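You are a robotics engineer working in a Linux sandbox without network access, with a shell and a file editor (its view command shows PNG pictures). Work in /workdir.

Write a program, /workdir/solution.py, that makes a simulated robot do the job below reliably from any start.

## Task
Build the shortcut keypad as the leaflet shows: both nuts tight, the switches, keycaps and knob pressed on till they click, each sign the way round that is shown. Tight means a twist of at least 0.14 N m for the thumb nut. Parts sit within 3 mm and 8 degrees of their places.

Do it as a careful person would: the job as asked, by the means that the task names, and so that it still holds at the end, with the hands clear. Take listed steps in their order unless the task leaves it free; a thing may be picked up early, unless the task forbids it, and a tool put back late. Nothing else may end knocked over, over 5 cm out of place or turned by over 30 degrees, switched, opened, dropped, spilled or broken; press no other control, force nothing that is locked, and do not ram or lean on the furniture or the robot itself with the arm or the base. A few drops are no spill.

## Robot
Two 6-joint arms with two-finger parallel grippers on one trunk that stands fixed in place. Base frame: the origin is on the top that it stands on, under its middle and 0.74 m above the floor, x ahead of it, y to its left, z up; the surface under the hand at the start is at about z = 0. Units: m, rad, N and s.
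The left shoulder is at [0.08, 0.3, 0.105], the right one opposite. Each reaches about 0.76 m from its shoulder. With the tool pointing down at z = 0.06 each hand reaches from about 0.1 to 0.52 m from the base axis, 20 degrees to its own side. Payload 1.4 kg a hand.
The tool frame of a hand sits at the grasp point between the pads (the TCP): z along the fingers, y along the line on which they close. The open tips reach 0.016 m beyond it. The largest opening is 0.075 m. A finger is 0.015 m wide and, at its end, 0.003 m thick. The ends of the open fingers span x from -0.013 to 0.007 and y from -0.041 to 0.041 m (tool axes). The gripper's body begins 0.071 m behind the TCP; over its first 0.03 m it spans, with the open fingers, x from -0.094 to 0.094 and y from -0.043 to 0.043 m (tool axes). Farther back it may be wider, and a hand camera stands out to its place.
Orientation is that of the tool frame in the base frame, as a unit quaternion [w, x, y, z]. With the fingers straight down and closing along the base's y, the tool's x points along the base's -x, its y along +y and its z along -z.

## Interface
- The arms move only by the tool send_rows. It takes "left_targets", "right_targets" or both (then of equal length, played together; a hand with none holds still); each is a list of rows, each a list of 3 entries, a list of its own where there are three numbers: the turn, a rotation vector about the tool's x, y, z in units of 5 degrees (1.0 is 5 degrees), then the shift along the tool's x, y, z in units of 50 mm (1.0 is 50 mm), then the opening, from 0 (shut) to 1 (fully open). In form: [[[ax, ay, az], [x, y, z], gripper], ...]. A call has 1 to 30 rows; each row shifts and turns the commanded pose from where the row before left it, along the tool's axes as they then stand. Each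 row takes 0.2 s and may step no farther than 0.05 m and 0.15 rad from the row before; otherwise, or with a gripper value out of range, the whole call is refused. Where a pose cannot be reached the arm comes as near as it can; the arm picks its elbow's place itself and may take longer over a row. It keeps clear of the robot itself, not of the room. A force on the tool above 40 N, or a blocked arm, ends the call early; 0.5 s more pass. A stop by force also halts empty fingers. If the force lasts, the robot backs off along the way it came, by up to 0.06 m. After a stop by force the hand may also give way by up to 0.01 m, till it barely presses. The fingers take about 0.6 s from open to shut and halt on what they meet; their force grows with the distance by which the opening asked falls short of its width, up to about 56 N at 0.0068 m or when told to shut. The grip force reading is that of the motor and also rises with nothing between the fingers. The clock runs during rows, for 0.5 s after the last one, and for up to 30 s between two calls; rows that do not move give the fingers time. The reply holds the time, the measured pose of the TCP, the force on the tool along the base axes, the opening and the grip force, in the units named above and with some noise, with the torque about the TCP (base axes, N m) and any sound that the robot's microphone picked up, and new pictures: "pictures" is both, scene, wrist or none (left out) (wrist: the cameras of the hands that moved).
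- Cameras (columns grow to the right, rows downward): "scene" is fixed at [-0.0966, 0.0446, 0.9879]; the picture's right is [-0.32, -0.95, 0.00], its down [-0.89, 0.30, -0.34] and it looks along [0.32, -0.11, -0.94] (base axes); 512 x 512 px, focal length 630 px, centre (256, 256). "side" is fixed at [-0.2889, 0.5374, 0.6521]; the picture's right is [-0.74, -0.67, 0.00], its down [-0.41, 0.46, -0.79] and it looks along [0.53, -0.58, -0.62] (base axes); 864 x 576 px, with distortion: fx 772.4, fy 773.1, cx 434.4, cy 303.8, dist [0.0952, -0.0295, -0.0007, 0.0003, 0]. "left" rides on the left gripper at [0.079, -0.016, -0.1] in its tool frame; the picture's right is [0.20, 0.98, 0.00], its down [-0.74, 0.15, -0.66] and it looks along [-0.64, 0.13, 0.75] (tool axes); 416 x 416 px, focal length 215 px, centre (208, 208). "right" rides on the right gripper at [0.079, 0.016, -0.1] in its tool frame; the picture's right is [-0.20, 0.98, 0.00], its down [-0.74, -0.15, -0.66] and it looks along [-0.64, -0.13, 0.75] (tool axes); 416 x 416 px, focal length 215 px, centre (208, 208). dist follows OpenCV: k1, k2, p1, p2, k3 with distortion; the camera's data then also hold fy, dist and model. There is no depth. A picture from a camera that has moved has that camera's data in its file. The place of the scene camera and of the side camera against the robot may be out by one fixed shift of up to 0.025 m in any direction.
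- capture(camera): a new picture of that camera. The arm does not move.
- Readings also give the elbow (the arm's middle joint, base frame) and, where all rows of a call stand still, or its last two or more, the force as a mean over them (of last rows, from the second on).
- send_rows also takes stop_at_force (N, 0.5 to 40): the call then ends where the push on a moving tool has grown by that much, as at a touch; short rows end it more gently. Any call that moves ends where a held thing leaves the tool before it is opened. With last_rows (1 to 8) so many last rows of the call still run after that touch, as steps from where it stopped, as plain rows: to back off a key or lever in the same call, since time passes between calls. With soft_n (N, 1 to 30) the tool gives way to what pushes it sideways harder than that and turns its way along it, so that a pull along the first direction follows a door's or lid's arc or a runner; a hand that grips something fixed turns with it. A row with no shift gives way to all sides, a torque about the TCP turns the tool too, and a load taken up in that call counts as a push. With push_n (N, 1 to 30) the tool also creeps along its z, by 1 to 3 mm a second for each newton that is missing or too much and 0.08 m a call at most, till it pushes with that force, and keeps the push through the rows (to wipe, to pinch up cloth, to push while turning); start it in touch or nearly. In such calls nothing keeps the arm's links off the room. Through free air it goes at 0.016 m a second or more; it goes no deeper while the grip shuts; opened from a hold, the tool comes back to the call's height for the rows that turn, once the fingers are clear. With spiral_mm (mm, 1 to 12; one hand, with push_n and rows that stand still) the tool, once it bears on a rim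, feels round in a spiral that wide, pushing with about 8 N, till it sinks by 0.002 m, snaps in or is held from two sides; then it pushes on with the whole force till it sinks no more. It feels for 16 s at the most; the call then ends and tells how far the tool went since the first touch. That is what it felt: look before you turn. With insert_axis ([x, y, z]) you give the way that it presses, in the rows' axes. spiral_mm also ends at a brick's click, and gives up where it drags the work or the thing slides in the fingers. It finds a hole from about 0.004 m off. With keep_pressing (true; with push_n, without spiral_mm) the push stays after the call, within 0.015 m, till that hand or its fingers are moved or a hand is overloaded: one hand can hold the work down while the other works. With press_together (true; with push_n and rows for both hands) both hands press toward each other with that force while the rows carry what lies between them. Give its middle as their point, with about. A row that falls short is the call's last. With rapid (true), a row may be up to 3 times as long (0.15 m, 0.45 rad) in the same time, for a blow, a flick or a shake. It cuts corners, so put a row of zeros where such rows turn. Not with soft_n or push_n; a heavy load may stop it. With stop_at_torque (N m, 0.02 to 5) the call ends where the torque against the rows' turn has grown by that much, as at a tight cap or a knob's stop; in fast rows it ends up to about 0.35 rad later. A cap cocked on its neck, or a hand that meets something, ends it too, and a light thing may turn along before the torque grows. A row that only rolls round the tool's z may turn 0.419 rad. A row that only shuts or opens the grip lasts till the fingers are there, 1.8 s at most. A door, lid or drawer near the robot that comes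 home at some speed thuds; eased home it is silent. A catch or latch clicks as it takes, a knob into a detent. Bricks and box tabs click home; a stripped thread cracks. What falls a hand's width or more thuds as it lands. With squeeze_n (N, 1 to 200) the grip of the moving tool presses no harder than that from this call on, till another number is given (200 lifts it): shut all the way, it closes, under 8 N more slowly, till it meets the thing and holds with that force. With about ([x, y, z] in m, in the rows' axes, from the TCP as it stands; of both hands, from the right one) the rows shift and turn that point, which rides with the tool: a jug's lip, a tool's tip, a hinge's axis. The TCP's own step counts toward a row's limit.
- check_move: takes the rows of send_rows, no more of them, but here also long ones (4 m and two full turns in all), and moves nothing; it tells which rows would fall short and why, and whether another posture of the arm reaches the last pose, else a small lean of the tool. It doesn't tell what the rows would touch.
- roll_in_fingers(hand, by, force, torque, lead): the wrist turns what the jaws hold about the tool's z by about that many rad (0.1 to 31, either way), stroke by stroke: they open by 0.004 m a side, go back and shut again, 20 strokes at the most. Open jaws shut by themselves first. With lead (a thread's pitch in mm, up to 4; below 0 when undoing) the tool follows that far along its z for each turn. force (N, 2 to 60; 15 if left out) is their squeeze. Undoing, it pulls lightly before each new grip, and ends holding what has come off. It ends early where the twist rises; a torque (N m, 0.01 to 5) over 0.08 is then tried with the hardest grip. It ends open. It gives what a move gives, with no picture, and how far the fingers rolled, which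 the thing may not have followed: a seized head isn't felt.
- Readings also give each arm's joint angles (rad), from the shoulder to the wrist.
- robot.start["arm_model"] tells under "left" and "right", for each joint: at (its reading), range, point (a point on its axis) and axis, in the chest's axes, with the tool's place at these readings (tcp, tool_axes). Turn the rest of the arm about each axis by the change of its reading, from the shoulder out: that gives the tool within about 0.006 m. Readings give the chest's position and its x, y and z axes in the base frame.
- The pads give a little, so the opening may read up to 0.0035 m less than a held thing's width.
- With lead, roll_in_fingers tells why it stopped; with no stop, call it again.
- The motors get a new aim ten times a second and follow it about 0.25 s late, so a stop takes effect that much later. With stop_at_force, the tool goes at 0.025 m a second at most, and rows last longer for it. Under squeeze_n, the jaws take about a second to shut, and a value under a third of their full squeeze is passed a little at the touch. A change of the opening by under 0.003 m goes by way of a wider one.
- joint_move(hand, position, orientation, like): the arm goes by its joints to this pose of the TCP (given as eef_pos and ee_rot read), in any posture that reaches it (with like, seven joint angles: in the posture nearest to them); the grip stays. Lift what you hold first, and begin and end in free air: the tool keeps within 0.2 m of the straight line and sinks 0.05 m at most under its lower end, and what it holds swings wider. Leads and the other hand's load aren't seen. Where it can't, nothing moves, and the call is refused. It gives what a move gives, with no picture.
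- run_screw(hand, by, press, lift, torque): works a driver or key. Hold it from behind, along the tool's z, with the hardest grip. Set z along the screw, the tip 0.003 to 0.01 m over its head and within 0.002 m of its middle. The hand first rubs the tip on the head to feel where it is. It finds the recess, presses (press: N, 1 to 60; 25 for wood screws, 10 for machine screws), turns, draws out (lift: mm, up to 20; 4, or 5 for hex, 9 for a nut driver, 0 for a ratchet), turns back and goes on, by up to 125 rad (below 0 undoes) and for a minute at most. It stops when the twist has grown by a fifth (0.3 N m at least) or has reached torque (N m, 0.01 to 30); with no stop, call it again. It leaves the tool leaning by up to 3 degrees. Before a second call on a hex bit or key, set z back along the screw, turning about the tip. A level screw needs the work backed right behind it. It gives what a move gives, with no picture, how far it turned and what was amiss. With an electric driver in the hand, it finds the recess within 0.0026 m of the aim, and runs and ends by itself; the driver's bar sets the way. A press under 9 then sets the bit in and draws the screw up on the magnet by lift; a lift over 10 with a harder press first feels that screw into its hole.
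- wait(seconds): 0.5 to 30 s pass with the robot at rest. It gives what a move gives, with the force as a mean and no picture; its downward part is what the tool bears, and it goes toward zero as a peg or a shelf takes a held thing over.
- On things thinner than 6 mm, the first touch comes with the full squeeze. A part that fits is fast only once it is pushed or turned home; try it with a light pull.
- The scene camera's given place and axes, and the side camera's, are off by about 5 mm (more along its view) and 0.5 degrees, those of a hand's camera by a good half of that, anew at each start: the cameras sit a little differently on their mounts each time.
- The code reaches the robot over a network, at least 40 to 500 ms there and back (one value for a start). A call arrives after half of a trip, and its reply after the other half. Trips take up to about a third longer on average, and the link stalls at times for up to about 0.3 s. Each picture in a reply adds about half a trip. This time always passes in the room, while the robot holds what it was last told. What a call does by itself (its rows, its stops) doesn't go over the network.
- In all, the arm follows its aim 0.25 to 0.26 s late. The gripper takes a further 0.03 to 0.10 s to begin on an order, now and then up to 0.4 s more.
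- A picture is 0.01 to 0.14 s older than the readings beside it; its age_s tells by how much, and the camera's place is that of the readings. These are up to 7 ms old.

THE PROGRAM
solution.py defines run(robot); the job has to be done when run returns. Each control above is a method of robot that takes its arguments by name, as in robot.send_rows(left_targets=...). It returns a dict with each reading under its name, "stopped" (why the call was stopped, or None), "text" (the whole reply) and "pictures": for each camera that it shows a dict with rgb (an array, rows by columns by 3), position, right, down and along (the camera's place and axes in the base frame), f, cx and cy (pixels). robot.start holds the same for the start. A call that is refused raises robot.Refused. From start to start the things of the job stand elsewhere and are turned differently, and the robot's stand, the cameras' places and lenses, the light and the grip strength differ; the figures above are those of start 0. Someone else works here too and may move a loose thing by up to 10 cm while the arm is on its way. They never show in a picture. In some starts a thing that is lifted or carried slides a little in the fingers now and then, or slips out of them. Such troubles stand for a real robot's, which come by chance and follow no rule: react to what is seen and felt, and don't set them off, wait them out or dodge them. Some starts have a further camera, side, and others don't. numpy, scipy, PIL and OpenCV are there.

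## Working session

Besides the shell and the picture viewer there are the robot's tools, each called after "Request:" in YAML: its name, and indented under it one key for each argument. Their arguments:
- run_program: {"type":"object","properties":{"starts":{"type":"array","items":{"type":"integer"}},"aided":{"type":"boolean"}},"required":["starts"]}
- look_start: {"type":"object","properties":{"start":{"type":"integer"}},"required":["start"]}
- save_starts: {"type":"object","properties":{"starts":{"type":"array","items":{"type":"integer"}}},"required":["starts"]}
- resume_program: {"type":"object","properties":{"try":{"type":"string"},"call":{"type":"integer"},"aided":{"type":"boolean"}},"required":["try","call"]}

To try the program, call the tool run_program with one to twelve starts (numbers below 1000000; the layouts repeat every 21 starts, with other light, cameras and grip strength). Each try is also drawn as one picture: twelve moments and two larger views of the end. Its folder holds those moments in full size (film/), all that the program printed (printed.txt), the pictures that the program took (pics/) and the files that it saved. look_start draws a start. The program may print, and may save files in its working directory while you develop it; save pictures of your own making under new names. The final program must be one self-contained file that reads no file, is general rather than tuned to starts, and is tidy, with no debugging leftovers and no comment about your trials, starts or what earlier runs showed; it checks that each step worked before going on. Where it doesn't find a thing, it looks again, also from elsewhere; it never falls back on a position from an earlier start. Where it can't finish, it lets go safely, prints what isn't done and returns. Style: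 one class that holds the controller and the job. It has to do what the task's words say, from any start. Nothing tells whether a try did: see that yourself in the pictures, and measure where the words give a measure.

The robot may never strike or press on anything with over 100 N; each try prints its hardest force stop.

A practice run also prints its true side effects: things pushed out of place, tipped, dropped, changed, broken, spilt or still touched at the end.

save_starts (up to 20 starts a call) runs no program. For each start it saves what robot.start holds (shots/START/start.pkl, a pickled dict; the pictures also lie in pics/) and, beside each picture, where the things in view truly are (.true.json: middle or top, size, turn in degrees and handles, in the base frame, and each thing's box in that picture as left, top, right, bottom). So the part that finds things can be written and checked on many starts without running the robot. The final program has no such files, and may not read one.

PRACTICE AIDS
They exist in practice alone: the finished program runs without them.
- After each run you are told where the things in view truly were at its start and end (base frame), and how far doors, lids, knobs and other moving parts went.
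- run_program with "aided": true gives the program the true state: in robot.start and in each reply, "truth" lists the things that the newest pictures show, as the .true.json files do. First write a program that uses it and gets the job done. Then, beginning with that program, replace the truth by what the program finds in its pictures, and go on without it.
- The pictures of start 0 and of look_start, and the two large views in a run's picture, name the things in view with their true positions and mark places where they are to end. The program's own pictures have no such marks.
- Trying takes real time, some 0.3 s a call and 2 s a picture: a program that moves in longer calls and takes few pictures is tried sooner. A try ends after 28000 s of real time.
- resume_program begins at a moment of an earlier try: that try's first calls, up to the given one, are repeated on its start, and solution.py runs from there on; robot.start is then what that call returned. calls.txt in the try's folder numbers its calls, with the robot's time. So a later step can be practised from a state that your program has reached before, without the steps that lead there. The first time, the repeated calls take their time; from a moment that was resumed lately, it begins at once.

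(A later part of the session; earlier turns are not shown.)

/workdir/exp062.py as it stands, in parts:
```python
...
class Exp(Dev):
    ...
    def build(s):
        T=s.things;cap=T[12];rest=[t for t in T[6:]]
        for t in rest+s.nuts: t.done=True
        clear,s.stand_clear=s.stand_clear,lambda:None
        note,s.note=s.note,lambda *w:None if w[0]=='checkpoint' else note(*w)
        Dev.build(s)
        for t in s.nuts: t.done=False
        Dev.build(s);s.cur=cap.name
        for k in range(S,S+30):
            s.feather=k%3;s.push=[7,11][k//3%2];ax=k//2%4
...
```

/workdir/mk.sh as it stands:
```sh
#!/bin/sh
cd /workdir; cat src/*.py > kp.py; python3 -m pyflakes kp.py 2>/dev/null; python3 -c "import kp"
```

```bash
cd /workdir && wc -l src/*.py && cat src/00_head.py src/60_handle.py
```

```text
    72 src/00_head.py
    89 src/10_math.py
   162 src/15_shapes.py
   277 src/20_arm.py
   218 src/30_camera.py
   219 src/40_find.py
   191 src/50_plan.py
   543 src/60_handle.py
    97 src/70_job.py
  1868 total
"""Builds the shortcut keypad with two soft arms and their hand cameras.

Lengths are in m and angles in rad, except in the tables of shapes, which are in mm.
A pose is a 4 x 4 matrix.  The keypad's frame lies on the table midway between its studs,
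with x toward the knob and y away from the wooden strip.
"""
import itertools
import re
from collections import Counter

import cv2
import numpy as np
from numpy.linalg import inv, norm
from scipy.ndimage import maximum_filter
from scipy.optimize import linear_sum_assignment
from scipy.signal import fftconvolve
from scipy.spatial import ConvexHull, cKDTree
from scipy.spatial.transform import Rotation

MM = 1e-3
DEG = np.pi / 180
JOINTS = [0, 1, 3, 4, 5, 6]
FULL_GAP = 0.075
FLAT = [0, 0, 1, 0, 0, -1]
DOWN = np.diag([-1.0, 1.0, -1.0, 1.0])

# Friction: how far a joint trails its aim while it moves, and how far it may at rest.
SLIDE = np.array([4, 8.5, 7, 6, 6.5, 6]) * 1e-3
STICK = 2 * SLIDE
BACKLASH = np.array([2.2, 0, 0, 0, 0, 0]) * 1e-3
STIFFNESS = np.array([80, 80, 80, 10, 10, 10])
STRAIGHT_ELBOW = 0.68
LINK_MASSES = np.array([0, 1.3, 1.2, 0.4, 0.4, 0.7])

# Errors of an arm, usual value and spread.  The rows: joint offsets, sag per N m of gravity,
# twist of the arm's foot, twist of the camera's mount.
USUAL_ERRORS = np.array([[0, 0, 24, 0, 0, 0], [0, 1.2, 0, 24, 35, 0],
                         [0, 0, 0, 0, -14, 0], [0, 0, 0, 0, 0, 0]]) * 1e-3
ERROR_SPREAD = np.array([[25, 20, 20, 55, 40, 35], [0, 1, 1.5, 6, 10, 0],
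                         [8, 8, 6, 8, 8, 0], [0.4, 0.4, 0.4, 3, 3, 3]]) * 1e-3

# Joint angles of the views over the table; the same angles give the mirrored pose on the right.
SURVEY = [[-0.9, -0.4, 1.9, 1.4, 1.8, -1.7], [-0.1, -0.3, 1.9, 1.4, 1.9, -1.5],
          [0.9, 0.0, 1.8, 1.3, 2.0, -1.8], [1.1, -0.3, 1.9, 1.4, 1.7, -1.3],
          [0.9, 0.4, 1.2, 1.35, 1.6, 0.0], [0.6, -0.2, 1.9, 1.3, 1.3, 1.4],
          [0.5, -0.3, 2.0, 1.3, 1.1, 1.9], [0.3, -0.3, 2.0, 1.3, 1.3, 1.8],
          [-0.7, -0.3, 1.9, 1.0, 1.3, 1.8], [-0.9, 0.0, 1.8, 1.3, 1.1, 1.7],
          [-1.6, -0.3, 2.0, 1.3, 1.2, 1.5], [-1.3, -0.3, 1.8, 1.4, 1.3, 1.1]]
PARK = np.array([-0.9, -0.1, 1.7, 1.4, 1.57, 0.0])

# Outlines of the left hand's fingers as its camera sees them: x, outward from the pad, z.
FINGERS = np.array([[[13.1, 15.9, -47.7], [9.7, 6.2, -17.2], [5.2, 3.1, 15.2],
                     [5.2, 0.3, 15.2], [-8.3, -0.1, 11.6], [-41.0, 0.8, -36.6]],
                    [[12.8, 13.4, -48.1], [9.5, 4.6, -16.4], [5.8, 2.9, 14.8],
                     [5.8, 0.1, 14.8], [-7.2, 0.4, 15.3], [-41.9, -0.5, -36.1]]]) * MM
# Cross sections of a finger from its tip up: z, least x, greatest x, thickness.
FINGER_SECTIONS = np.array([[15.2, -8, 5.5, 3], [-17, -29, 9.6, 5.5],
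                            [-48, -46, 13, 15], [-68, -50, 16, 29]]) * MM
TIP = 15.2 * MM
PAD = -1.3 * MM
TIPS = np.array([[-1, 0, 0, PAD], [0, 1, 0, 0], [0, 0, -1, TIP], [0, 0, 0, 1]])
LOOKOUT = 52 * MM
LEAN = 9 * DEG
CRUISE = 0.085
OPENING = 15 * MM
HOVER = 35 * MM
GIVE = 0.1 * MM
TIGHT = 0.27
FIRM = 40
LIGHT = 4
DIAGONALS = np.array([[1, 1], [-1, -1], [1, -1], [-1, 1]]) / np.sqrt(2)
ROLL = 72 * DEG

    # ------------------------------------------------------------------ watching the keypad and the hand

    def keypad_shape(self, eye, floor, pivot=np.eye(4)):
        """The edges of the keypad, as far as it is built, that lie above a height and can be seen from a point.
        They are given in a frame on the keypad."""
        shapes = []
        for thing in self.things:
            if thing.slot is not None:
                shape = thing.shape.reshape(-1, 4, 3) @ thing.slot[:3, :3].T
                shape[:, 0] += thing.slot[:3, 3]
                points, shown = carry(self.base.pose, shape[:, 0]), shape[:, 0, 2] > floor
                for other in self.things:
                    if other is not thing and other.pose is not None:
                        box = inv(other.pose @ level(*other.kind.middle))
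                        start, way = carry(box, points), (eye - points) @ box[:3, :3].T
                        near, far = np.sort([(side * other.kind.half - start) / way for side in (-1, 1)], 0)
                        shown &= near.max(1).clip(0) > far.min(1)
                shape[:, 0] -= pivot[:3, 3]
                shapes.append(shape[shown].reshape(-1, 12))
        return np.vstack(shapes)

    def place_keypad(self, pose):
        for thing in self.things:
            if thing.slot is not None:
                thing.pose = pose @ thing.slot

    def ground_keypad(self):
        """Forgets what has been measured of the keypad's height and lean."""
        self.place_keypad(at_height(levelled(self.base.pose), 0))

    def watch_keypad(self, view, reach=0, depth=0.2):
        """Fits the keypad's topmost layer to a picture, from up to so many mm aside and in depth; gives whether
        it is there."""
        floor = max(thing.kind.seat for thing in self.things[:3] if thing.slot is not None)
        pivot = level((inv(self.base.pose) @ view.tool)[0, 3], 0, PLATE.seat + PLATE.top)
        shape = self.keypad_shape(view.camera[:3, 3], floor + MM, pivot)
        if len(shape) < 20:
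            return False
        x, y, z, yaw = grid(span(reach, 1.5), span(reach, 1.5), span(depth, 3), span(reach / 4, 1.5))
        poses = levelled(self.base.pose @ pivot) @ level(x * MM, y * MM, z * MM * (depth > 1), yaw * DEG)
        pose, score = self.search([view], shape, poses, [2, 2, depth, 0.4, 0.3, 1], 1.2)
        self.note('keypad', score, untwist(inv(self.base.pose @ pivot) @ pose) / np.repeat([MM, DEG], 3), view, shape, pose)
        if score > 0.22:
            self.place_keypad(pose @ inv(pivot))
        return score > 0.22

    def visit_keypad(self, arm, tool, depth=0.2):
        """Goes to a pose over the keypad, given in the keypad's frame, and measures the keypad from there."""
        for _ in range(3):
            view = self.travel(arm, self.above(arm, self.base.pose @ tool)[0], look=True)
            if arm.load:
                self.watch_load(view)
            if self.watch_keypad(view, 7.5, depth) or self.watch_keypad(view, 12, 4):
                return view
            whole = Record(**{**vars(self.base), 'shape': self.keypad_shape(self.base.pose[:3, 3] + [0, 0, 0.3], 0)})
            if not self.locate(whole):
                break
            self.place_keypad(whole.pose)
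        raise Stuck('the keypad is nowhere to be seen')

    def measure_studs(self, arm, tool):
        """Measures the keypad with an empty hand: from its middle, where both studs show, and from a pose where
        a long part will hide them."""
        arm.opening = 1.0
        middle = frame(tool[:3, :3], [*tool[:2, 0] * 0.02, tool[2, 3] + 0.01])
        self.ground_keypad()
        views = [self.visit_keypad(arm, middle, 3), self.visit_keypad(arm, tool)]
        floor = 14 * MM if self.board.slot is None else BOARD.seat + MM
        shape = self.keypad_shape(views[0].camera[:3, 3], floor)
        pose = self.track(views, shape, levelled(self.base.pose), [3, 3, 3, 0.6, 0.6, 1], (2, 2, 1.5, 1.5))
        self.note('studs', untwist(inv(self.base.pose) @ pose) / np.repeat([MM, DEG], 3), pose[2, 3] / MM, views[0], shape, pose)
        self.place_keypad(self.track(views[1:], shape, pose, [1, 1, 0.2, 0.1, 0.1, 0.1], (1.5, 1.5)))
        self.note('studs', untwist(inv(pose) @ self.base.pose) / np.repeat([MM, DEG], 3), views[1], shape, self.base.pose)

    def watch_load(self, view, trusted=False):
        """Fits the held part to a picture; it may have slid along the fingers or swung between the pads.  A small
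        shift is taken for the picture's own error, unless that is trusted."""
        arm = view.arm
        thing, across = arm.load, level(yaw=heading(inv(arm.hold)))
        pose, long = view.tool @ arm.hold @ across, arm.load.kind.long
        shape = (thing.shape.reshape(-1, 4, 3) @ across[:3, :3]).reshape(-1, 12)
        z, roll, pitch = grid(np.arange(-5 if long else -3, 6), span(6 * long, 2), span(8 * long, 2))
        pads = level(*(inv(pose) @ view.tool @ level(PAD, 0, TIP - 3 * MM))[:3, 3])
        poses = pose @ pads @ twist(np.c_[0 * z, 0 * z, z * MM, roll * DEG, pitch * DEG, 0 * z]) @ inv(pads)
        spread = [2, 1, 3, 3, 3, 2] if long else [0.5, 0.3, 1, 0.5, 0.7, 0.7]
        fitted, score = self.search([view], shape, poses, spread)
        change = inv(pose @ pads) @ fitted @ pads
        self.note('load', score, untwist(change) / np.repeat([MM, DEG], 3), view, shape, fitted)
        if norm(change[:3, 3]) < 1.5 * MM and not trusted:
            change = frame(change[:3, :3] if long else np.eye(3), [0, 0, 0])
        thing.pose = pose @ pads @ change @ inv(across @ pads)
        arm.hold = inv(view.tool) @ thing.pose

    @staticmethod
    def deeper(view, pose, depth):
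        """The shift that takes a pose so much farther down along the line of sight."""
        sight = (pose - view.camera)[:3, 3]
        return level(*sight * depth / -sight[2])

    # ------------------------------------------------------------------ picking up and putting down

    def lowest_tip(self, arm, tool):
        return carry(tool, self.hand_points(arm.gap)[:8])[:, 2].min()

    def pick(self, thing, plan):
        """Looks at a part from close by and grips it.  Gives False if it has to be planned anew."""
        arm, kind, planned = plan.arm, thing.kind, thing.pose
        breadth = kind.width * (abs(plan.grasp[:2, 1]).sum() if kind.turns and not kind.long else 1)
        arm.opening = (breadth + OPENING) / FULL_GAP
        view = self.travel(arm, self.above(arm, backed(planned @ plan.grasp, HOVER))[0], look=True)
        if not self.confirm(thing, view):
            thing.tried.append(planned @ plan.grasp)
            self.locate(thing)
            return False
        turned = untwist(inv(planned) @ thing.pose)[3:] / [5, 5, 20]
        if thing.kind is not kind or abs(turned).max() > DEG:
            return False
        thing.tried.append(thing.pose @ plan.grasp)
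        if not self.in_reach(arm, thing.pose @ plan.grasp, {}, 0.6 * plan.margin):
            return False
        self.straddle(thing, plan, view)
        self.centre(thing, plan)
        self.grip(arm, 0, squeeze_n=FIRM)
        self.note('gap', arm.gap / MM, (inv(self.tool(arm)) @ thing.pose - plan.hold)[:3, 3] / MM)
        if not kind.width - 3.5 * MM < arm.gap < (kind.width if plan.final else breadth) + 1.5 * MM:
            raise Mishap('the fingers missed the %s' % thing.name)
        arm.load, arm.hold = thing, self.settled(inv(self.tool(arm)) @ thing.pose, plan.hold, kind)
        thing.origin, thing.tried = thing.pose, []
        self.move(arm, backed(self.tool(arm), HOVER), pace=0.5)
        return True

    def straddle(self, thing, plan, view):
        """Brings the open fingers down beside a part, and feels how deep it lies."""
        arm, kind, grasp = plan.arm, thing.kind, thing.pose @ plan.grasp
        clear = backed(grasp, min(kind.top - self.lowest_tip(arm, plan.grasp) + 6 * MM, 18 * MM))
        self.move(arm, clear)
        self.trim(arm, clear, 2 * MM, 4 * MM)
        self.move(arm, backed(grasp, 3 * MM), pace=0.3)
        if kind is not PLATE:
            floor = thing.pose @ level(kind.handle, 0, kind.floor)
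            for depth in np.arange(0, 13, 3) * MM:
                self.press(arm, level(z=floor[2, 3] - depth - self.lowest_tip(arm, grasp)) @ grasp, 4, pace=0.09)
                push = self.reply[arm.name + '_wrist_force'][2]
                if push > 3.3 or self.fell_short():
                    break
            sunk = floor[2, 3] - self.lowest_tip(arm, self.tool(arm)) - GIVE * push
            self.note('felt', sunk / MM, depth / MM, push, (self.tool(arm) - grasp)[:2, 3] / MM)
            if abs(sunk) > 9 * MM or push < 2.5:
                raise Mishap('the fingers do not come down beside the %s' % thing.name)
            thing.pose = self.deeper(view, floor, sunk) @ thing.pose
            self.move(arm, thing.pose @ plan.grasp, pace=0.3)

    def centre(self, thing, plan):
        """Moves the open fingers till a picture shows the part midway between them."""
        arm, kind = plan.arm, thing.kind
        spread = [2, 2, 2 if kind is PLATE else 0.3, *([2, 1, 1] if kind.long else [0.1, 0.1, 3])]
        tolerance = np.array([8, 5, 4] if kind is PLATE else [2.6 if plan.final else 4, 4.5, 2.6]) * MM
        for _ in range(3):
            expected, grasp = thing.pose, thing.pose @ plan.grasp
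            grasp = level(z=max(-self.lowest_tip(arm, grasp), 0) * (kind is PLATE)) @ grasp
            self.trim(arm, grasp, 1.5 * MM, (0.9 if kind is SWITCH else 1.5) * MM, lever=kind.half[0])
            view = self.send(arm, [arm.aim], free=False, look=True)
            poses = expected @ level(*grid(span(3, 1), span(3, 1)) * MM)
            thing.pose, score = self.search([view], thing.shape, poses, spread)
            miss = untwist(inv(thing.pose @ inv(expected) @ grasp) @ view.tool)
            self.note('before', score, miss / np.repeat([MM, DEG], 3), view, thing.shape, thing.pose)
            if score < 0.15 or norm(miss[3:5]) > 8 * DEG:
                break
            if (abs(miss[:3]) < tolerance).all():
                return
        raise Mishap('the %s is not between the fingers' % thing.name)

    @staticmethod
    def settled(found, planned, kind):
        """Where a part comes to lie in the hand when the pads have centred it and set it straight."""
        handle = level(kind.handle, 0, kind.tips + 4 * MM) if kind is not PLATE else level(inv(planned)[0, 3])
        shift = (found @ handle - planned @ handle)[:3, 3] * [1, 0, 1]
        return frame(np.eye(3), shift) @ planned

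    def release(self, arm, room=10 * MM):
        """Takes the push off and opens the fingers."""
        arm.load, arm.opening = None, min((arm.gap + room) / FULL_GAP, 1)
        self.send(arm, [arm.motor], free=False)

    def withdraw(self, arm):
        self.move(arm, backed(self.tool(arm), 25 * MM), pace=0.4, squeeze_n=FIRM)

    def set_down(self, thing, goal, arm):
        """Puts the held part on the table."""
        tool = goal @ inv(arm.hold)
        self.travel(arm, self.above(arm, tool, 15 * MM)[0])
        self.press(arm, tool, 6)
        self.send(arm, [arm.motor], free=False)
        self.let_fall(arm)
        if goal[2, 2] < 0.5:
            vars(thing).update(vars(thing.forms[0]))
        self.release(arm)
        self.withdraw(arm)

    def put_aside(self, arm):
        """Lifts the held part and puts it down on a free spot, or else where it was taken from."""
        self.withdraw(arm)
        spots = np.array([*self.free_spots(arm.load), arm.load.origin])
        tools = spots @ inv(arm.hold)
        efforts = self.effort(arm, arm.load, tools, 6 * MM)
< truncated lines 289-355 >
...ld, (self.base.pose @ leaning)[2, 3], 2)
        self.bear(arm, at_height(leaning, 23 * MM), 1.5, 3 * way)
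        self.bear(arm, at_height(aim, 22 * MM), 1, 0.5 * way)
        self.bear(arm, level(*self.held(arm)[:2, 3], aim[2, 3], heading(aim)), SWITCH.force)
        return 'snap' in self.sounds or self.held(arm)[2, 3] + GIVE * SWITCH.force < 22 * MM

    def slip_on(self, arm, aim):
        """Lowers the held part over its stud, stem or shaft for as long as it follows; gives whether it has
        gone on."""
        kind = arm.load.kind
        entry, lead = at_height(aim, kind.entry) @ twist([kind.lead, 0, 0, 0, kind.dip, 0]), arm.hold @ level(kind.lead)
        self.align(arm, entry)
        sunk = self.descend(arm, lead, (self.base.pose @ entry)[2, 3], (8 if kind is CAP else 4) * MM)
        self.note('sunk', untwist(inv(entry) @ self.held(arm) @ level(kind.lead)) / np.repeat([MM, DEG], 3), self.reply[arm.name + '_finger_force'])
        if sunk < 2.5 * MM and kind not in (CAP, KNOB):
            return False
        if kind.long:
            return self.thread(arm, heading(aim))
        if 'snap' not in self.sounds:
            self.bear(arm, level(*self.held(arm)[:2, 3], kind.seat, heading(aim)), kind.force)
        sunk = kind.entry - self.held(arm)[2, 3] - GIVE * kind.force
        return 'snap' in self.sounds or (sunk > 4 * MM and kind is not CAP)

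    def thread(self, arm, yaw):
        """Lowers a long part that has found one stud, and swings it from side to side till the other end has
        found its own; gives whether both ends have gone down over their studs."""
        kind, lead = arm.load.kind, level(arm.load.kind.lead)

        def lower(height, force):
            pose = level(*(self.held(arm) @ lead)[:2, 3], height, yaw) @ inv(lead)
            self.watch_load(self.bear(arm, pose, force, look=True))
            ends = carry(self.held(arm), np.outer(STUDS, [MM, 0, 0]))
            self.note('ends', ends.ravel() / MM)
            return ends[:, 2].max() < height + 5 * MM, np.ptp(ends[:, 1]) < 12 * MM

        for swing in (0.03, 0.045, 0.06, 0):
            down, straight = lower(kind.entry - 10 * MM, 1)
            if down:
                return straight and all(lower(kind.seat, kind.force))
            if swing:
                spin = np.linalg.solve(self.jacobian(arm, arm.link, arm.hold @ lead), [0, 0, 0, 0, 0, swing])
                self.send(arm, arm.aim + np.outer(np.sin(np.linspace(0, 4 * np.pi, 29)), spin), free=False)
        return False

    @staticmethod
    def likeliest(misses, sight, bias):
        """The likeliest spot for a part's hole that misses have not ruled out.  Pictures leave most doubt along
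        the camera's line of sight, and a bias along it."""
        spots = grid(span(4.5, 0.25), span(4.5, 0.25)).T
        chance = (1 + ((spots[:, 0] - bias) / 3) ** 2 + (spots[:, 1] / 2) ** 2) ** -3
        spots = spots @ turn([0, 0, -sight])[:2, :2] * MM
        for spot, weight in misses:
            chance *= 1 - weight * np.exp(-0.5 * (norm(spots - spot, axis=1) / (0.7 * MM)) ** 2)
        return spots[chance.argmax()]

    def ease_grip(self, arm):
        """Holds a keycap so lightly that it can settle on its switch without levering that out."""
        self.grip(arm, 0, squeeze_n=LIGHT)

    def mount(self, thing, slot, arm):
        """Brings the held part over its place and offers it, a little aside each time, till it goes in."""
        kind, lookout = thing.kind, at_height(slot, LOOKOUT) @ inv(arm.hold)
        if kind.long:
            self.watch_load(self.travel(arm, self.above(arm, self.base.pose @ lookout)[0], look=True), trusted=True)
        else:
            self.visit_keypad(arm, lookout)
        if kind is CAP:
            self.ease_grip(arm)
        self.sounds, misses = [], []
        for way in np.tile(DIAGONALS, (4 if kind.long else 2, 1)):
            spot = self.likeliest(misses, heading(lookout), kind is BOARD)
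            aim = level(*spot) @ slot
            if self.slide_in(arm, aim, way) if kind is SWITCH else self.slip_on(arm, aim):
                break
            misses += [(spot, 0.35), (((self.held(arm) - slot) @ level(kind.lead))[:2, 3], 0.85)]
            self.send(arm, [arm.motor], free=False)
            clear = level(*self.held(arm)[:2, 3], kind.entry + 8 * MM, heading(slot))
            self.watch_load(self.move(arm, self.base.pose @ clear @ inv(arm.hold), look=True, pace=0.3))
        else:
            raise Mishap('the %s does not go in' % thing.name)
        if kind is not CAP:
            self.send(arm, [arm.motor], free=False)
        self.note('eased', untwist(inv(slot) @ self.held(arm)) / np.repeat([MM, DEG], 3), 'tool', lookout[:2, :2].T @ ((self.held(arm) - slot) @ level(kind.lead))[:2, 3] / MM, self.sounds)
        self.release(arm, (22 if kind in (SWITCH, CAP, KNOB) else 10) * MM)
        thing.slot, thing.pose = slot, self.base.pose @ slot
        self.withdraw(arm)
        self.note('left', self.sounds)

    def press_home(self, thing):
        """Presses on a part of the keypad with the fingertips; gives whether it stood as high as it should."""
        spots = level(thing.x, 0, thing.kind.seat + thing.kind.top, np.arange(0, 360, 15) * DEG)
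        tools, verdicts = self.base.pose @ spots @ inv(TIPS), {}
        options = [(cost + (arm is not self.busy) + 3 * abs(spot[1, 0]), arm, spot, tool) for arm in self.arms
                   for cost, spot, tool in zip(self.effort(arm, thing, tools, -thing.kind.width), spots, tools)]
        for cost, arm, spot, tool in sorted(options, key=lambda option: option[0]):
            if cost < np.inf and self.in_reach(arm, tool, verdicts, 3 * MM):
                break
        else:
            raise Stuck('no hand can press on the %s' % thing.name)
        clicks = self.clicks
        if not self.touch(arm, spot):
            return False
        for force in (13, 19):
            if self.clicks == clicks:
                self.press(arm, self.tool(arm), force)
        self.send(arm, [arm.motor], free=False)
        self.withdraw(arm)
        self.note('pressed', thing.name, self.clicks, self.sounds)
        return True

    def unlatched(self):
        """How many parts on the keypad have not clicked, or have sprung out again."""
        return max(sum(thing.slot is not None for thing in self.things[5:]) - self.clicks, 0)

    def make_fast(self):
        """Presses on the parts of the keypad, the newest first, till all have clicked.  Switches spring out where
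        the nuts clamp the plate off its middle, so the nuts are eased while the switches set it right."""
        parts = [thing for thing in reversed(self.things[5:]) if thing.slot is not None]
        parts.sort(key=lambda thing: thing.done)
        caps, sprung = [thing for thing in parts if thing.kind is CAP], self.sprung
        self.note('make_fast', self.unlatched(), sprung)
        for nut in self.nuts:
            if nut.done and sprung > bool(caps):
                self.loosen(nut)
        bare = [thing for thing in parts if thing in caps or all(thing.x != cap.x for cap in caps)]
        for thing in (bare if sprung else bare[:1]) + bare[:1]:
            if not self.press_home(thing):
                break
            if self.unlatched() and sprung and thing in caps:
                self.reseat(thing)
            if not self.unlatched() or self.sprung > sprung:
                return
        thing.slot, thing.done, thing.upset = None, False, True
        raise Mishap('the %s does not sit in its place' % thing.name)

    def grip_cap(self, cap):
        """Grips a keycap where it sits on the keypad; gives the arm."""
        plan = self.plan(cap)
        arm = plan.arm
        if not self.touch(arm, level(cap.x, 0, CAP.seat + CAP.top, heading(cap.slot @ plan.grasp @ TIPS))):
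            raise Mishap('the %s is not felt in its place' % cap.name)
        self.move(arm, backed(self.tool(arm), 8 * MM), pace=0.3)
        self.grip(arm, CAP.width + OPENING)
        self.move(arm, cap.pose @ plan.grasp, pace=0.3)
        self.trim(arm, cap.pose @ plan.grasp, MM, MM)
        self.grip(arm, 0, squeeze_n=FIRM)
        arm.hold = self.settled(inv(self.tool(arm)) @ cap.pose, plan.hold, CAP)
        return arm

    def reseat(self, cap):
        """A switch that has come loose does not click through a cap that is fast on it.  So the cap is twisted
        loose under a push, which presses the switch home, and turned back."""
        arm, self.sounds = self.grip_cap(cap), []
        for yaw in np.arange(0, 41, 5) * DEG:
            self.bear(arm, cap.slot @ level(yaw=yaw), self.push)
            self.note('twist', yaw / DEG, self.reply[arm.name + '_ft_torque'][2], arm.gap / MM, self.sounds)
            if 'snap' in self.sounds:
                break
        self.ease_grip(arm)
        self.bear(arm, cap.slot, 1)
        self.note('untwist', self.sounds)
        self.release(arm, 22 * MM)
        self.withdraw(arm)
        self.note('reseated', self.unlatched(), self.sounds)

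    # ------------------------------------------------------------------ the nuts

    def stroke_poses(self, nut, height, yaws):
        return self.base.pose @ level(nut.x, 0, height, yaws) @ inv(TIPS)

    def stroke_range(self, nut):
        """The arm with the longest run of turns, clockwise from above, in which it can work on a nut."""
        yaws, options = -np.arange(72) * 5 * DEG, []
        tools = self.stroke_poses(nut, 0.028, yaws)
        for arm in self.arms:
            joints, efforts = self.solve(arm, tools)[0], self.effort(arm, nut, tools, OPENING)
            for count, start in itertools.product((35, 28, 21, 14), range(0, 72, 2)):
                window = (start + np.arange(count)) % 72
                if abs(np.diff(joints[window, 5])).max() < 1:
                    cost = efforts[window].max() + 150 / count + (arm is not self.busy)
                    options.append((cost, arm, joints[window[::3]], yaws[start] + yaws[:count]))
        for cost, arm, path, window in sorted(options, key=lambda option: option[0]):
            self.make_way(arm)
            path = np.vstack([np.linspace(arm.aim, self.hub(arm, path[0]), 4)[1:], path])
            if cost < np.inf and self.allowed(arm, path):
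                self.note('window', arm.name, len(window), cost)
                return arm, window
        raise Stuck('no hand can turn the %s' % nut.name)

    def sweep(self, arm, nut, height, yaws, **options):
        """Turns the hand about a nut."""
        joints = self.solve(arm, self.stroke_poses(nut, height, yaws))[0]
        ahead = np.tanh(np.gradient(joints, axis=0) / 0.01) * (SLIDE + BACKLASH)
        self.send(arm, (joints + ahead)[1:], **options)

    def turn_to(self, arm, nut, height, yaws, yaw, **options):
        """Turns the hand about a nut as fast as it goes; gives how far it has turned clockwise."""
        start = self.stroke_angle(arm, yaws)
        self.sweep(arm, nut, height, np.linspace(start, yaw, int(abs(yaw - start) / (22 * DEG)) + 2), rapid=True, **options)
        return start - self.stroke_angle(arm, yaws)

    def stroke_angle(self, arm, yaws):
        return yaws.mean() + wrap(heading(inv(self.base.pose) @ self.tool(arm) @ DOWN) - yaws.mean())

    def draw_tight(self, arm, nut, yaws):
        """Turns a nut on in small steps with a firm grip; gives whether the twist has reached its mark."""
        start, twists = min(yaws.mean() + 45 * DEG, yaws[0]), [0]
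        self.turn_to(arm, nut, 0.030, yaws, start)
        self.grip(arm, 0, squeeze_n=FIRM)
        for yaw in np.arange(start, max(start - 100 * DEG, yaws[-1]) + 5 * DEG, -5 * DEG):
            self.sweep(arm, nut, 0.028, yaw - np.array([0, 2.5, 5]) * DEG, free=False)
            twists.append(self.reply[arm.name + '_ft_torque'][2])
            if np.mean(twists[-2:]) > TIGHT:
                break
        self.note('draw', np.array(twists) * 100, arm.gap / MM)
        self.release(arm, 12 * MM)
        return np.mean(twists[-2:]) > TIGHT

    def reach_round(self, nut):
        """Brings open fingers round a nut on its stud; gives the arm and the turns in which it can work."""
        arm, yaws = self.stroke_range(nut)
        if not self.touch(arm, level(nut.x, 0, nut.slot[2, 3] + NUT.top, yaws.mean())):
            nut.slot = nut.slot if nut.turned else None
            raise Mishap('the %s is not on its stud' % nut.name)
        over = self.stroke_poses(nut, 0.049, yaws.mean())
        self.move(arm, over, pace=0.3)
        self.grip(arm, NUT.width + 12 * MM)
        self.trim(arm, over, 1.5 * MM, 4 * MM)
        self.move(arm, self.stroke_poses(nut, 0.032, yaws.mean()), pace=0.5)
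        return arm, yaws

    def tighten(self, nut):
        """Runs a nut down its stud stroke by stroke, and then draws it tight."""
        arm, yaws = self.reach_round(nut)
        limit = nut.turned + 10
        while nut.turned < limit:
            height = max(0.032 - nut.turned * 0.5 * MM, 0.029)
            self.turn_to(arm, nut, height, yaws, yaws[0])
            self.grip(arm, 0, squeeze_n=10)
            if arm.gap < NUT.width - 5 * MM:
                nut.slot = nut.slot if nut.turned else None
                raise Mishap('the %s is not on its stud' % nut.name)
            nut.turned += self.turn_to(arm, nut, height, yaws, yaws[-1], free=False, stop_at_torque=0.1) / (2 * np.pi)
            stopped = self.reply['stopped']
            self.note('stroke', nut.turned, arm.gap / MM, self.reply[arm.name + '_ft_torque'][2] * 100, bool(stopped))
            self.release(arm, 12 * MM)
            if (stopped or nut.turned > 6.5) and self.draw_tight(arm, nut, yaws):
                nut.slot, nut.done = at_height(nut.slot, PLATE.seat + PLATE.top), True
                return self.withdraw(arm)
        raise Stuck('the %s does not get tight' % nut.name)

    def loosen(self, nut):
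        """Turns a nut back till it is clear of the plate, slowly at first and with the hardest grip."""
        eased = 0
        for _ in range(6):
            arm, yaws = self.reach_round(nut)
            start, nut.done = max(yaws.mean() - 45 * DEG, yaws[-1]), False
            self.turn_to(arm, nut, 0.030, yaws, start)
            self.trim(arm, self.stroke_poses(nut, 0.029, start), 1.2 * MM, 2 * MM)
            self.grip(arm, 0, squeeze_n=200)
            self.sweep(arm, nut, 0.029, start + np.arange(0, 41, 4) * DEG, free=False, stop_at_torque=1)
            if not self.reply['stopped']:
                self.turn_to(arm, nut, 0.029, yaws, yaws[0], free=False, stop_at_torque=1)
            if not self.reply['stopped'] and arm.gap > NUT.width - 5 * MM:
                eased += yaws[0] - start
            self.note('loosen', eased / DEG, arm.gap / MM, self.reply['stopped'])
            self.release(arm, 12 * MM)
            self.withdraw(arm)
            if eased > 110 * DEG:
                return
        raise Stuck('the %s does not come loose' % nut.name)
```

```bash
cd /workdir && sed -i "s/T=s.things;cap=T\[12\]/s.cur='board';T=s.things;cap=T[12]/" exp062.py && grep -n "s.cur" exp062.py && ./mk.sh && cp exp062.py solution.py && sed -n 212,290p src/60_handle.py && cat src/70_job.py
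```

```text
15:        s.cur='board';T=s.things;cap=T[12];rest=[t for t in T[6:]]
21:        Dev.build(s);s.cur=cap.name
        middle = self.tool(arm) @ arm.hold @ level(*arm.load.kind.middle)
        arm.load.pose = at_height(levelled(middle), 0)

    # ------------------------------------------------------------------ putting parts on the keypad

    def touch(self, arm, spot, gap=0.0):
        """Brings the empty fingertips down on a spot of the keypad, whose depth a picture leaves in doubt;
        gives whether they have met it at about the right height, and draws them back if not."""
        arm.opening = gap / FULL_GAP
        for _ in range(2):
            view = self.visit_keypad(arm, at_height(spot, max(LOOKOUT, spot[2, 3] + 18 * MM)) @ inv(TIPS))
            goal = self.base.pose @ spot
            self.hover(arm, TIPS, goal, 8 * MM, pace=0.5)
            self.trim(arm, goal, 1.2 * MM, 4 * MM, TIPS, 8 * MM)
            sunk = self.descend(arm, TIPS, goal[2, 3], 7 * MM)
            if abs(sunk) < 7 * MM:
                self.place_keypad(self.deeper(view, goal, sunk) @ self.base.pose)
                return True
            self.withdraw(arm)
            self.ground_keypad()
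        return False

    def feel_keypad(self, thing, arm, yaw):
        """Feels how high the keypad stands, on a broad face at or beside a small part's place."""
        spot, gap = level(thing.x, 0, PLATE.seat + PLATE.top, yaw), 22 * MM
        if thing.kind is CAP:
            spot, gap = at_height(spot, CAP.entry), 0
        elif thing.kind is KNOB:
            spot, gap = level(SLOTS[4] * MM, 0, CAP.seat + CAP.top, yaw), 0
        if not self.touch(arm, spot, gap):
            raise Mishap('the keypad is not felt where the %s belongs' % thing.name)
        self.withdraw(arm)

    def held(self, arm):
        """The pose of the held part on the keypad."""
        return inv(self.base.pose) @ self.tool(arm) @ arm.hold

    def bear(self, arm, pose, force, aside=(0, 0), **options):
        """Presses the held part toward a pose on the keypad."""
        tool = self.base.pose @ pose @ inv(arm.hold)
        view = self.press(arm, tool, force, aside=self.base.pose[:2, :2] @ aside, **options)
        self.note('bear', force, untwist(inv(pose) @ self.held(arm)) / np.repeat([MM, DEG], 3), self.reply[arm.name + '_wrist_force'][2])
        return view

    def align(self, arm, pose):
        """Brings the held part's leading point to where it would sink onto a pose on the keypad."""
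        kind = arm.load.kind
        lead, rise = arm.hold @ level(kind.lead), (8 if kind.long else 6) * MM
        view = self.hover(arm, lead, self.base.pose @ pose, rise, pace=0.5, look=not kind.long)
        if view:
            arm.load.pose = view.tool @ arm.hold
            self.watch_keypad(view)
        self.trim(arm, self.base.pose @ pose, 0.4 * MM, 0.4 * rise, lead, rise, kind.lever)
        self.note('aligned', untwist(inv(pose) @ self.held(arm) @ level(kind.lead)) / np.repeat([MM, DEG], 3))

    def slide_in(self, arm, aim, way):
        """Dips one corner of a leaning switch into its hole, slides it into the hole's corner and sets it
        upright; gives whether it has gone in."""
        leaning = at_height(aim, SWITCH.entry)
        leaning[:3, :3] = turn(np.cross([0, 0, LEAN], [*way, 0])) @ aim[:3, :3]
        self.align(arm, level(*way * -2.4 * MM) @ leaning)
        self.sink(arm, arm.hold, (self.base.pose @ leaning)[2, 3], 2)
        self.bear(arm, at_height(leaning, 23 * MM), 1.5, 3 * way)
        self.bear(arm, at_height(aim, 22 * MM), 1, 0.5 * way)
        self.bear(arm, level(*self.held(arm)[:2, 3], aim[2, 3], heading(aim)), SWITCH.force)
        return 'snap' in self.sounds or self.held(arm)[2, 3] + GIVE * SWITCH.force < 22 * MM

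    def slip_on(self, arm, aim):
        """Lowers the held part over its stud, stem or shaft for as long as it follows; gives whether it has
        gone on."""
        kind = arm.load.kind
        entry, lead = at_height(aim, kind.entry) @ twist([kind.lead, 0, 0, 0, kind.dip, 0]), arm.hold @ level(kind.lead)
        self.align(arm, entry)
        sunk = self.descend(arm, lead, (self.base.pose @ entry)[2, 3], (8 if kind is CAP else 4) * MM)
        self.note('sunk', untwist(inv(entry) @ self.held(arm) @ level(kind.lead)) / np.repeat([MM, DEG], 3), self.reply[arm.name + '_finger_force'])
        if sunk < 2.5 * MM and kind not in (CAP, KNOB):
            return False
        if kind.long:
            return self.thread(arm, heading(aim))

    # ------------------------------------------------------------------ the job

    def bring(self, thing):
        """Takes a part from where it lies to its place, or one step nearer."""
        if thing.pose is None and not self.locate(thing):
            raise Stuck('the %s is nowhere to be seen' % thing.name)
        plan = self.plan(thing)
        slot = inv(self.base.pose) @ plan.goal
        if plan.final and thing.kind.long:
            self.measure_studs(plan.arm, at_height(slot, LOOKOUT) @ inv(plan.hold))
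        elif plan.final:
            self.feel_keypad(thing, plan.arm, heading(slot @ inv(plan.hold) @ TIPS))
        if self.unlatched() or not self.pick(thing, plan):
            return
        if plan.final:
            self.mount(thing, slot, plan.arm)
        else:
            self.set_down(thing, plan.goal, plan.arm)

    def recover(self, thing):
        """After a mishap: puts down what is still held, or lets go and looks where the part has got to."""
        arm, thing.upset = self.busy, True
        if arm and arm.load and arm.gap > arm.load.kind.width - 5 * MM:
            return self.put_aside(arm)
        if arm:
            if arm.load:
                self.let_fall(arm)
            self.release(arm, max(thing.kind.width + 10 * MM - arm.gap, 0))
            self.withdraw(arm)
        if thing.slot is None:
            self.locate(thing)

    def fit(self, thing):
        """Takes a part one step further, once all that is on the keypad has clicked."""
        if self.unlatched():
            return self.make_fast()
        self.sprung = 0
        if thing.slot is None:
            self.bring(thing)
        elif thing.kind is NUT:
            self.tighten(thing)
        else:
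            thing.done = True

    def build(self):
        """Works on the first part that isn't done till there is none, and tries again after mishaps."""
        tries, upset = Counter(), None
        while upset or not all(thing.done for thing in self.things):
            thing = upset or next(thing for thing in self.things if not thing.done)
            if not tries[thing.name]: self.note('checkpoint', thing.name)  # DEV
            tries[thing.name] += 1
            if tries[thing.name] > 30:
                raise Stuck('the %s could not be fitted' % thing.name)
            try:
                self.recover(thing) if upset else self.fit(thing)
                upset = None
                if all(other.done for other in self.things):
                    self.stand_clear()
                    self.things[-1].done = not self.unlatched()
            except Mishap as mishap:
                self.note('MISHAP', str(mishap)[:110], self.sounds)
                print('Trying again:', mishap)
                upset = thing

    def stand_clear(self):
        """Puts down or lets go of what is held, and takes the hand away."""
        arm = self.busy
        if arm and arm.load:
            self.recover(arm.load)
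        elif arm and self.tool(arm)[2, 3] < LOOKOUT + TIP:
            self.release(arm)
            self.withdraw(arm)
        if self.busy:
            self.travel(self.busy, PARK)

    def work(self):
        try:
            if not self.views:  # DEV
              self.survey()
              self.calibrate()
              self.find_parts()
            self.build()
        except (Stuck, Mishap) as trouble:
            self.note('STUCK', trouble)
            print('Stopped:', trouble)
        try:
            self.stand_clear()
        except (Stuck, Mishap) as trouble:
            print('The hands are not clear:', trouble)
        missing = [thing.name for thing in self.things if not thing.done]
        print('Not done: ' + ', '.join(missing) if missing else 'The keypad is built.')
        self.note('DONE' if not missing else 'FAILED')


def run(robot):
    KeypadBuilder(robot).work()
```

Request:
run_program:
  starts: [149,150]
  aided: true

```text
start 149: the program ran to its end; ended at 1144 s after 698 calls; force stops 0; side effects: none; picture: runs/063_start149/film.png
truly, at the start (base frame, m): keypad base middle [0.234, -0.091, 0.019], turned -98.0 degrees; circuit board middle [0.354, -0.097, 0.019], turned -87.0 degrees; switch plate middle [0.45, -0.099, 0.012], turned -83.0 degrees; thumb nut middle [0.293, 0.19, 0.007], turned 117.0 degrees; thumb nut middle [0.172, 0.1, 0.007], turned -40.0 degrees; red key switch middle [0.343, 0.067, 0.008], turned 141.0 degrees; blue key switch middle [0.152, -0.017, 0.008], turned 84.0 degrees; yellow key switch middle [0.224, 0.099, 0.008], turned 83.0 degrees; green key switch middle [0.44, 0.115, 0.008], turned 96.0 degrees; brown key switch middle [0.329, 0.243, 0.008], turned 48.0 degrees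; teal keycap middle [0.147, -0.178, 0.006], turned 31.0 degrees; orange keycap middle [0.207, -0.33, 0.006], turned 109.0 degrees; purple keycap middle [0.094, -0.134, 0.006], turned 49.0 degrees; pink keycap middle [0.428, -0.251, 0.006], turned 31.0 degrees; cream keycap middle [0.338, -0.415, 0.006], turned -48.0 degrees; knurled knob middle [0.3, -0.303, 0.009], turned -97.0 degrees
truly, at the end (base frame, m): keypad base middle [0.233, -0.091, 0.019], turned -98.0 degrees; circuit board middle [0.241, -0.092, 0.027], turned -98.0 degrees; switch plate middle [0.241, -0.092, 0.023], turned -98.0 degrees; thumb nut middle [0.254, 0.002, 0.032], turned 73.0 degrees; thumb nut middle [0.226, -0.186, 0.032], turned -90.0 degrees; red key switch middle [0.343, 0.067, 0.008], turned 141.0 degrees; blue key switch middle [0.152, -0.017, 0.008], turned 84.0 degrees; yellow key switch middle [0.242, -0.081, 0.028], turned 172.0 degrees; green key switch middle [0.44, 0.115, 0.008], turned 96.0 degrees; brown key switch middle [0.329, 0.243, 0.008], turned 48.0 degrees; teal keycap middle [0.147, -0.178, 0.006], turned 31.0 degrees; orange keycap middle [0.207, -0.33, 0.006], turned 109.0 degrees; purple keycap middle [0.246, -0.063, 0.032], turned -28.0 degrees; pink keycap middle [0.428, -0.251, 0.006], turned 31.0 degrees; cream keycap middle [0.338, -0.415, 0.006], turned -48.0 degrees; knurled knob middle [0.3, -0.303, 0.009], turned -97.0 degrees
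EXC ValueError('matmul: Input operand 0 does not have enough dimensions (has 0, gufunc core with signature (n?,k),(k,m?)->(n?,m?) requires 1)')
cpu 56

start 150: the program ran to its end; ended at 1007 s after 586 calls; force stops 0; side effects: none; picture: runs/063_start150/film.png
truly, at the start (base frame, m): keypad base middle [0.215, -0.013, 0.019], turned -87.0 degrees; circuit board middle [0.343, 0.266, 0.009], turned 151.0 degrees; switch plate middle [0.399, -0.056, 0.012], turned -88.0 degrees; thumb nut middle [0.297, 0.13, 0.007], turned -127.0 degrees; thumb nut middle [0.247, 0.15, 0.007], turned -113.0 degrees; red key switch middle [0.347, 0.103, 0.008], turned 162.0 degrees; blue key switch middle [0.14, -0.02, 0.008], turned 60.0 degrees; yellow key switch middle [-0.004, 0.209, 0.008], turned -40.0 degrees; green key switch middle [0.285, 0.035, 0.008], turned -79.0 degrees; brown key switch middle [0.158, 0.153, 0.008], turned 165.0 degrees; teal keycap middle [0.36, -0.271, 0.006], turned -172.0 degrees; orange keycap middle [0.285, 0.07, 0.006], turned 109.0 degrees; purple keycap middle [0.121, -0.098, 0.006], turned 162.0 degrees; pink keycap middle [0.04, -0.077, 0.006], turned 85.0 degrees; cream keycap middle [0.248, -0.26, 0.006], turned -138.0 degrees; knurled knob middle [0.15, -0.26, 0.009], turned 16.0 degrees
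truly, at the end (base frame, m): keypad base middle [0.215, -0.013, 0.019], turned -87.0 degrees; circuit board middle [0.223, -0.013, 0.027], turned -87.0 degrees; switch plate middle [0.223, -0.013, 0.023], turned -87.0 degrees; thumb nut middle [0.218, 0.082, 0.032], turned -144.0 degrees; thumb nut middle [0.226, -0.108, 0.032], turned -140.0 degrees; red key switch middle [0.347, 0.103, 0.008], turned 162.0 degrees; blue key switch middle [0.14, -0.02, 0.008], turned 60.0 degrees; yellow key switch middle [0.222, -0.001, 0.027], turned -177.0 degrees; green key switch middle [0.285, 0.035, 0.008], turned -79.0 degrees; brown key switch middle [0.158, 0.153, 0.008], turned 165.0 degrees; teal keycap middle [0.36, -0.271, 0.006], turned -172.0 degrees; orange keycap middle [0.285, 0.07, 0.006], turned 109.0 degrees; purple keycap middle [0.222, -0.001, 0.037], turned -87.0 degrees; pink keycap middle [0.04, -0.077, 0.006], turned 85.0 degrees; cream keycap middle [0.248, -0.26, 0.006], turned -138.0 degrees; knurled knob middle [0.15, -0.26, 0.009], turned 16.0 degrees
The keypad is built.
cpu 41
```

```bash
cd /workdir && for r in runs/063_start149 runs/063_start150; do echo == $r; grep -E "TRIAL|MOUNTED|PROVOKED|RESEATED|PRESSED|OFF|easedgrip|twist|MISHAP|Error|reseated|File \"solution|left|make_fast" $r/log.txt | cut -c1-170; done; tail -12 runs/063_start149/log.txt | cut -c1-200
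```

```text
== runs/063_start149
64 153s left [] | z18-36 t0
95 193s left [] | z18-36 t0
129 240s left ['snap'] | z18-36 t0
134 246s plan first nut True left True 0.41 0.00 2 10.0 [252.4 2.3]
164 287s left [] | z18-36 t0
165 287s window left 35 6.3
295 516s left [] | z18-36 t0
371 653s TRIAL 2 11 2
414 713s easedgrip 2 17.1 0.10 []
515 835s MISHAP the purple keycap does not go in | z21-43 t27 [246.0 -63.0]
676 1100s plan purple keycap False left False 7.6 4.2 2 10.0 [320.0 131.3]
688 1123s plan purple keycap False left False 7.3 4.2 2 10.0 [320.0 131.3]
696 1143s MOUNTED 2 2 []
  File "solution.py", line 32, in build
ValueError: matmul: Input operand 0 does not have enough dimensions (has 0, gufunc core with signature (n?,k),(k,m?)->(n?,m?) requires 1)
== runs/063_start150
34 103s plan board True left True 3.0 1.00 2 10.0 [218.6 -13.5]
53 141s plan board True left True 3.0 1.0 2 10.0 [219.3 -13.8]
129 272s left [] | z18-36 t0
161 321s left [] | z18-36 t0
173 330s plan yellow switch True left False 11.0 1.0 8 10.0 [360.0 160.0]
194 370s plan yellow switch True left True 3.7 0.00 2 10.0 [217.5 -1.9]
224 415s left ['snap'] | z18-36 t0
227 417s plan first nut True left True 0.42 0.00 2 10.0 [213.2 83.6]
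254 454s left [] | z18-36 t0
255 454s window left 35 6.3
328 594s plan second nut True left True 0.55 0.00 2 10.0 [221.8 -107.8]
355 634s left [] | z18-36 t0
433 786s TRIAL 0 7 3
455 818s easedgrip 0 17.6 6.6 []
462 828s left ['snap'] | z32-43 t0
462 828s MOUNTED 0 3 ['snap']
480 850s PROVOKED 1
491 862s twist 0.00 -0.01 16.8 []
492 864s twist 5.0 -0.06 16.8 []
493 866s twist 10.0 -0.13 16.8 []
494 868s twist 15.0 -0.20 16.8 []
495 870s twist 20.0 -0.35 16.8 []
496 872s twist 25.0 -0.61 17.5 ['snap']
497 874s easedgrip 0 20.9 6.3 ['snap']
498 880s untwist ['snap', 'pop']
500 883s reseated 1 ['snap', 'pop']
501 883s RESEATED 1 [('keypad ba', 0, -87.0), ('yellow ke', 21, -177.0), ('purple ke', 33, -87.0)]
511 894s PRESSED 1 [('keypad ba', 0, -87.0), ('yellow ke', 20, -177.0), ('purple ke', 32, -87.0)]
526 911s twist 0.00 0.03 17.2 []
527 913s twist 5.0 -0.03 17.2 []
528 915s twist 10.0 -0.11 17.2 []
529 917s twist 15.0 -0.22 17.2 []
530 919s twist 20.0 -0.32 17.2 []
531 921s twist 25.0 -0.38 17.2 []
532 923s twist 30.0 -0.43 16.8 []
533 925s twist 35.0 -0.37 16.9 []
534 927s twist 40.0 -0.32 16.9 []
535 928s easedgrip 0 21.3 7.0 ['snap']
537 939s untwist ['snap', 'pop']
539 942s reseated 1 ['snap', 'pop']
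540 942s RESEATED 1 [('keypad ba', 0, -87.0), ('yellow ke', 21, -177.0), ('purple ke', 33, -87.0)]
551 955s PRESSED 1 [('keypad ba', 0, -87.0), ('yellow ke', 20, -177.0), ('purple ke', 32, -87.0)]
564 971s twist 0.00 0.00 17.2 []
565 973s twist 5.0 -0.07 17.2 []
566 975s twist 10.0 -0.11 17.2 []
567 977s twist 15.0 -0.23 17.2 []
568 979s twist 20.0 -0.34 17.2 []
569 981s twist 25.0 -0.35 17.3 []
570 983s twist 30.0 -0.84 17.7 ['snap']
571 984s easedgrip 0 21.7 5.9 ['snap']
573 992s untwist ['snap', 'pop']
575 995s reseated 1 ['snap', 'pop']
576 995s RESEATED 1 [('keypad ba', 0, -87.0), ('yellow ke', 21, -177.0), ('purple ke', 33, -87.0)]
586 1006s PRESSED 1 [('keypad ba', 0, -87.0), ('yellow ke', 20, -177.0), ('purple ke', 32, -87.0)]
  File "/workdir/dv.py", line 67, in session
    try: (job or cls.work)(b)
         ~~~~~~~~~~~~~~~~~^^^
  File "/workdir/kp.py", line 1854, in work
    self.build()
    ~~~~~~~~~~^^
  File "solution.py", line 32, in build
    arm=s.grip_cap(cap);n=s.sprung
  File "/workdir/kp.py", line 1640, in grip_cap
    if not self.touch(arm, level(cap.x, 0, CAP.seat + CAP.top, heading(cap.slot @ plan.grasp @ TIPS))):
                                                                       ~~~~~~~~~^~~~~~~~~~~~
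ValueError: matmul: Input operand 0 does not have enough dimensions (has 0, gufunc core with signature (n?,k),(k,m?)->(n?,m?) requires 1)
```

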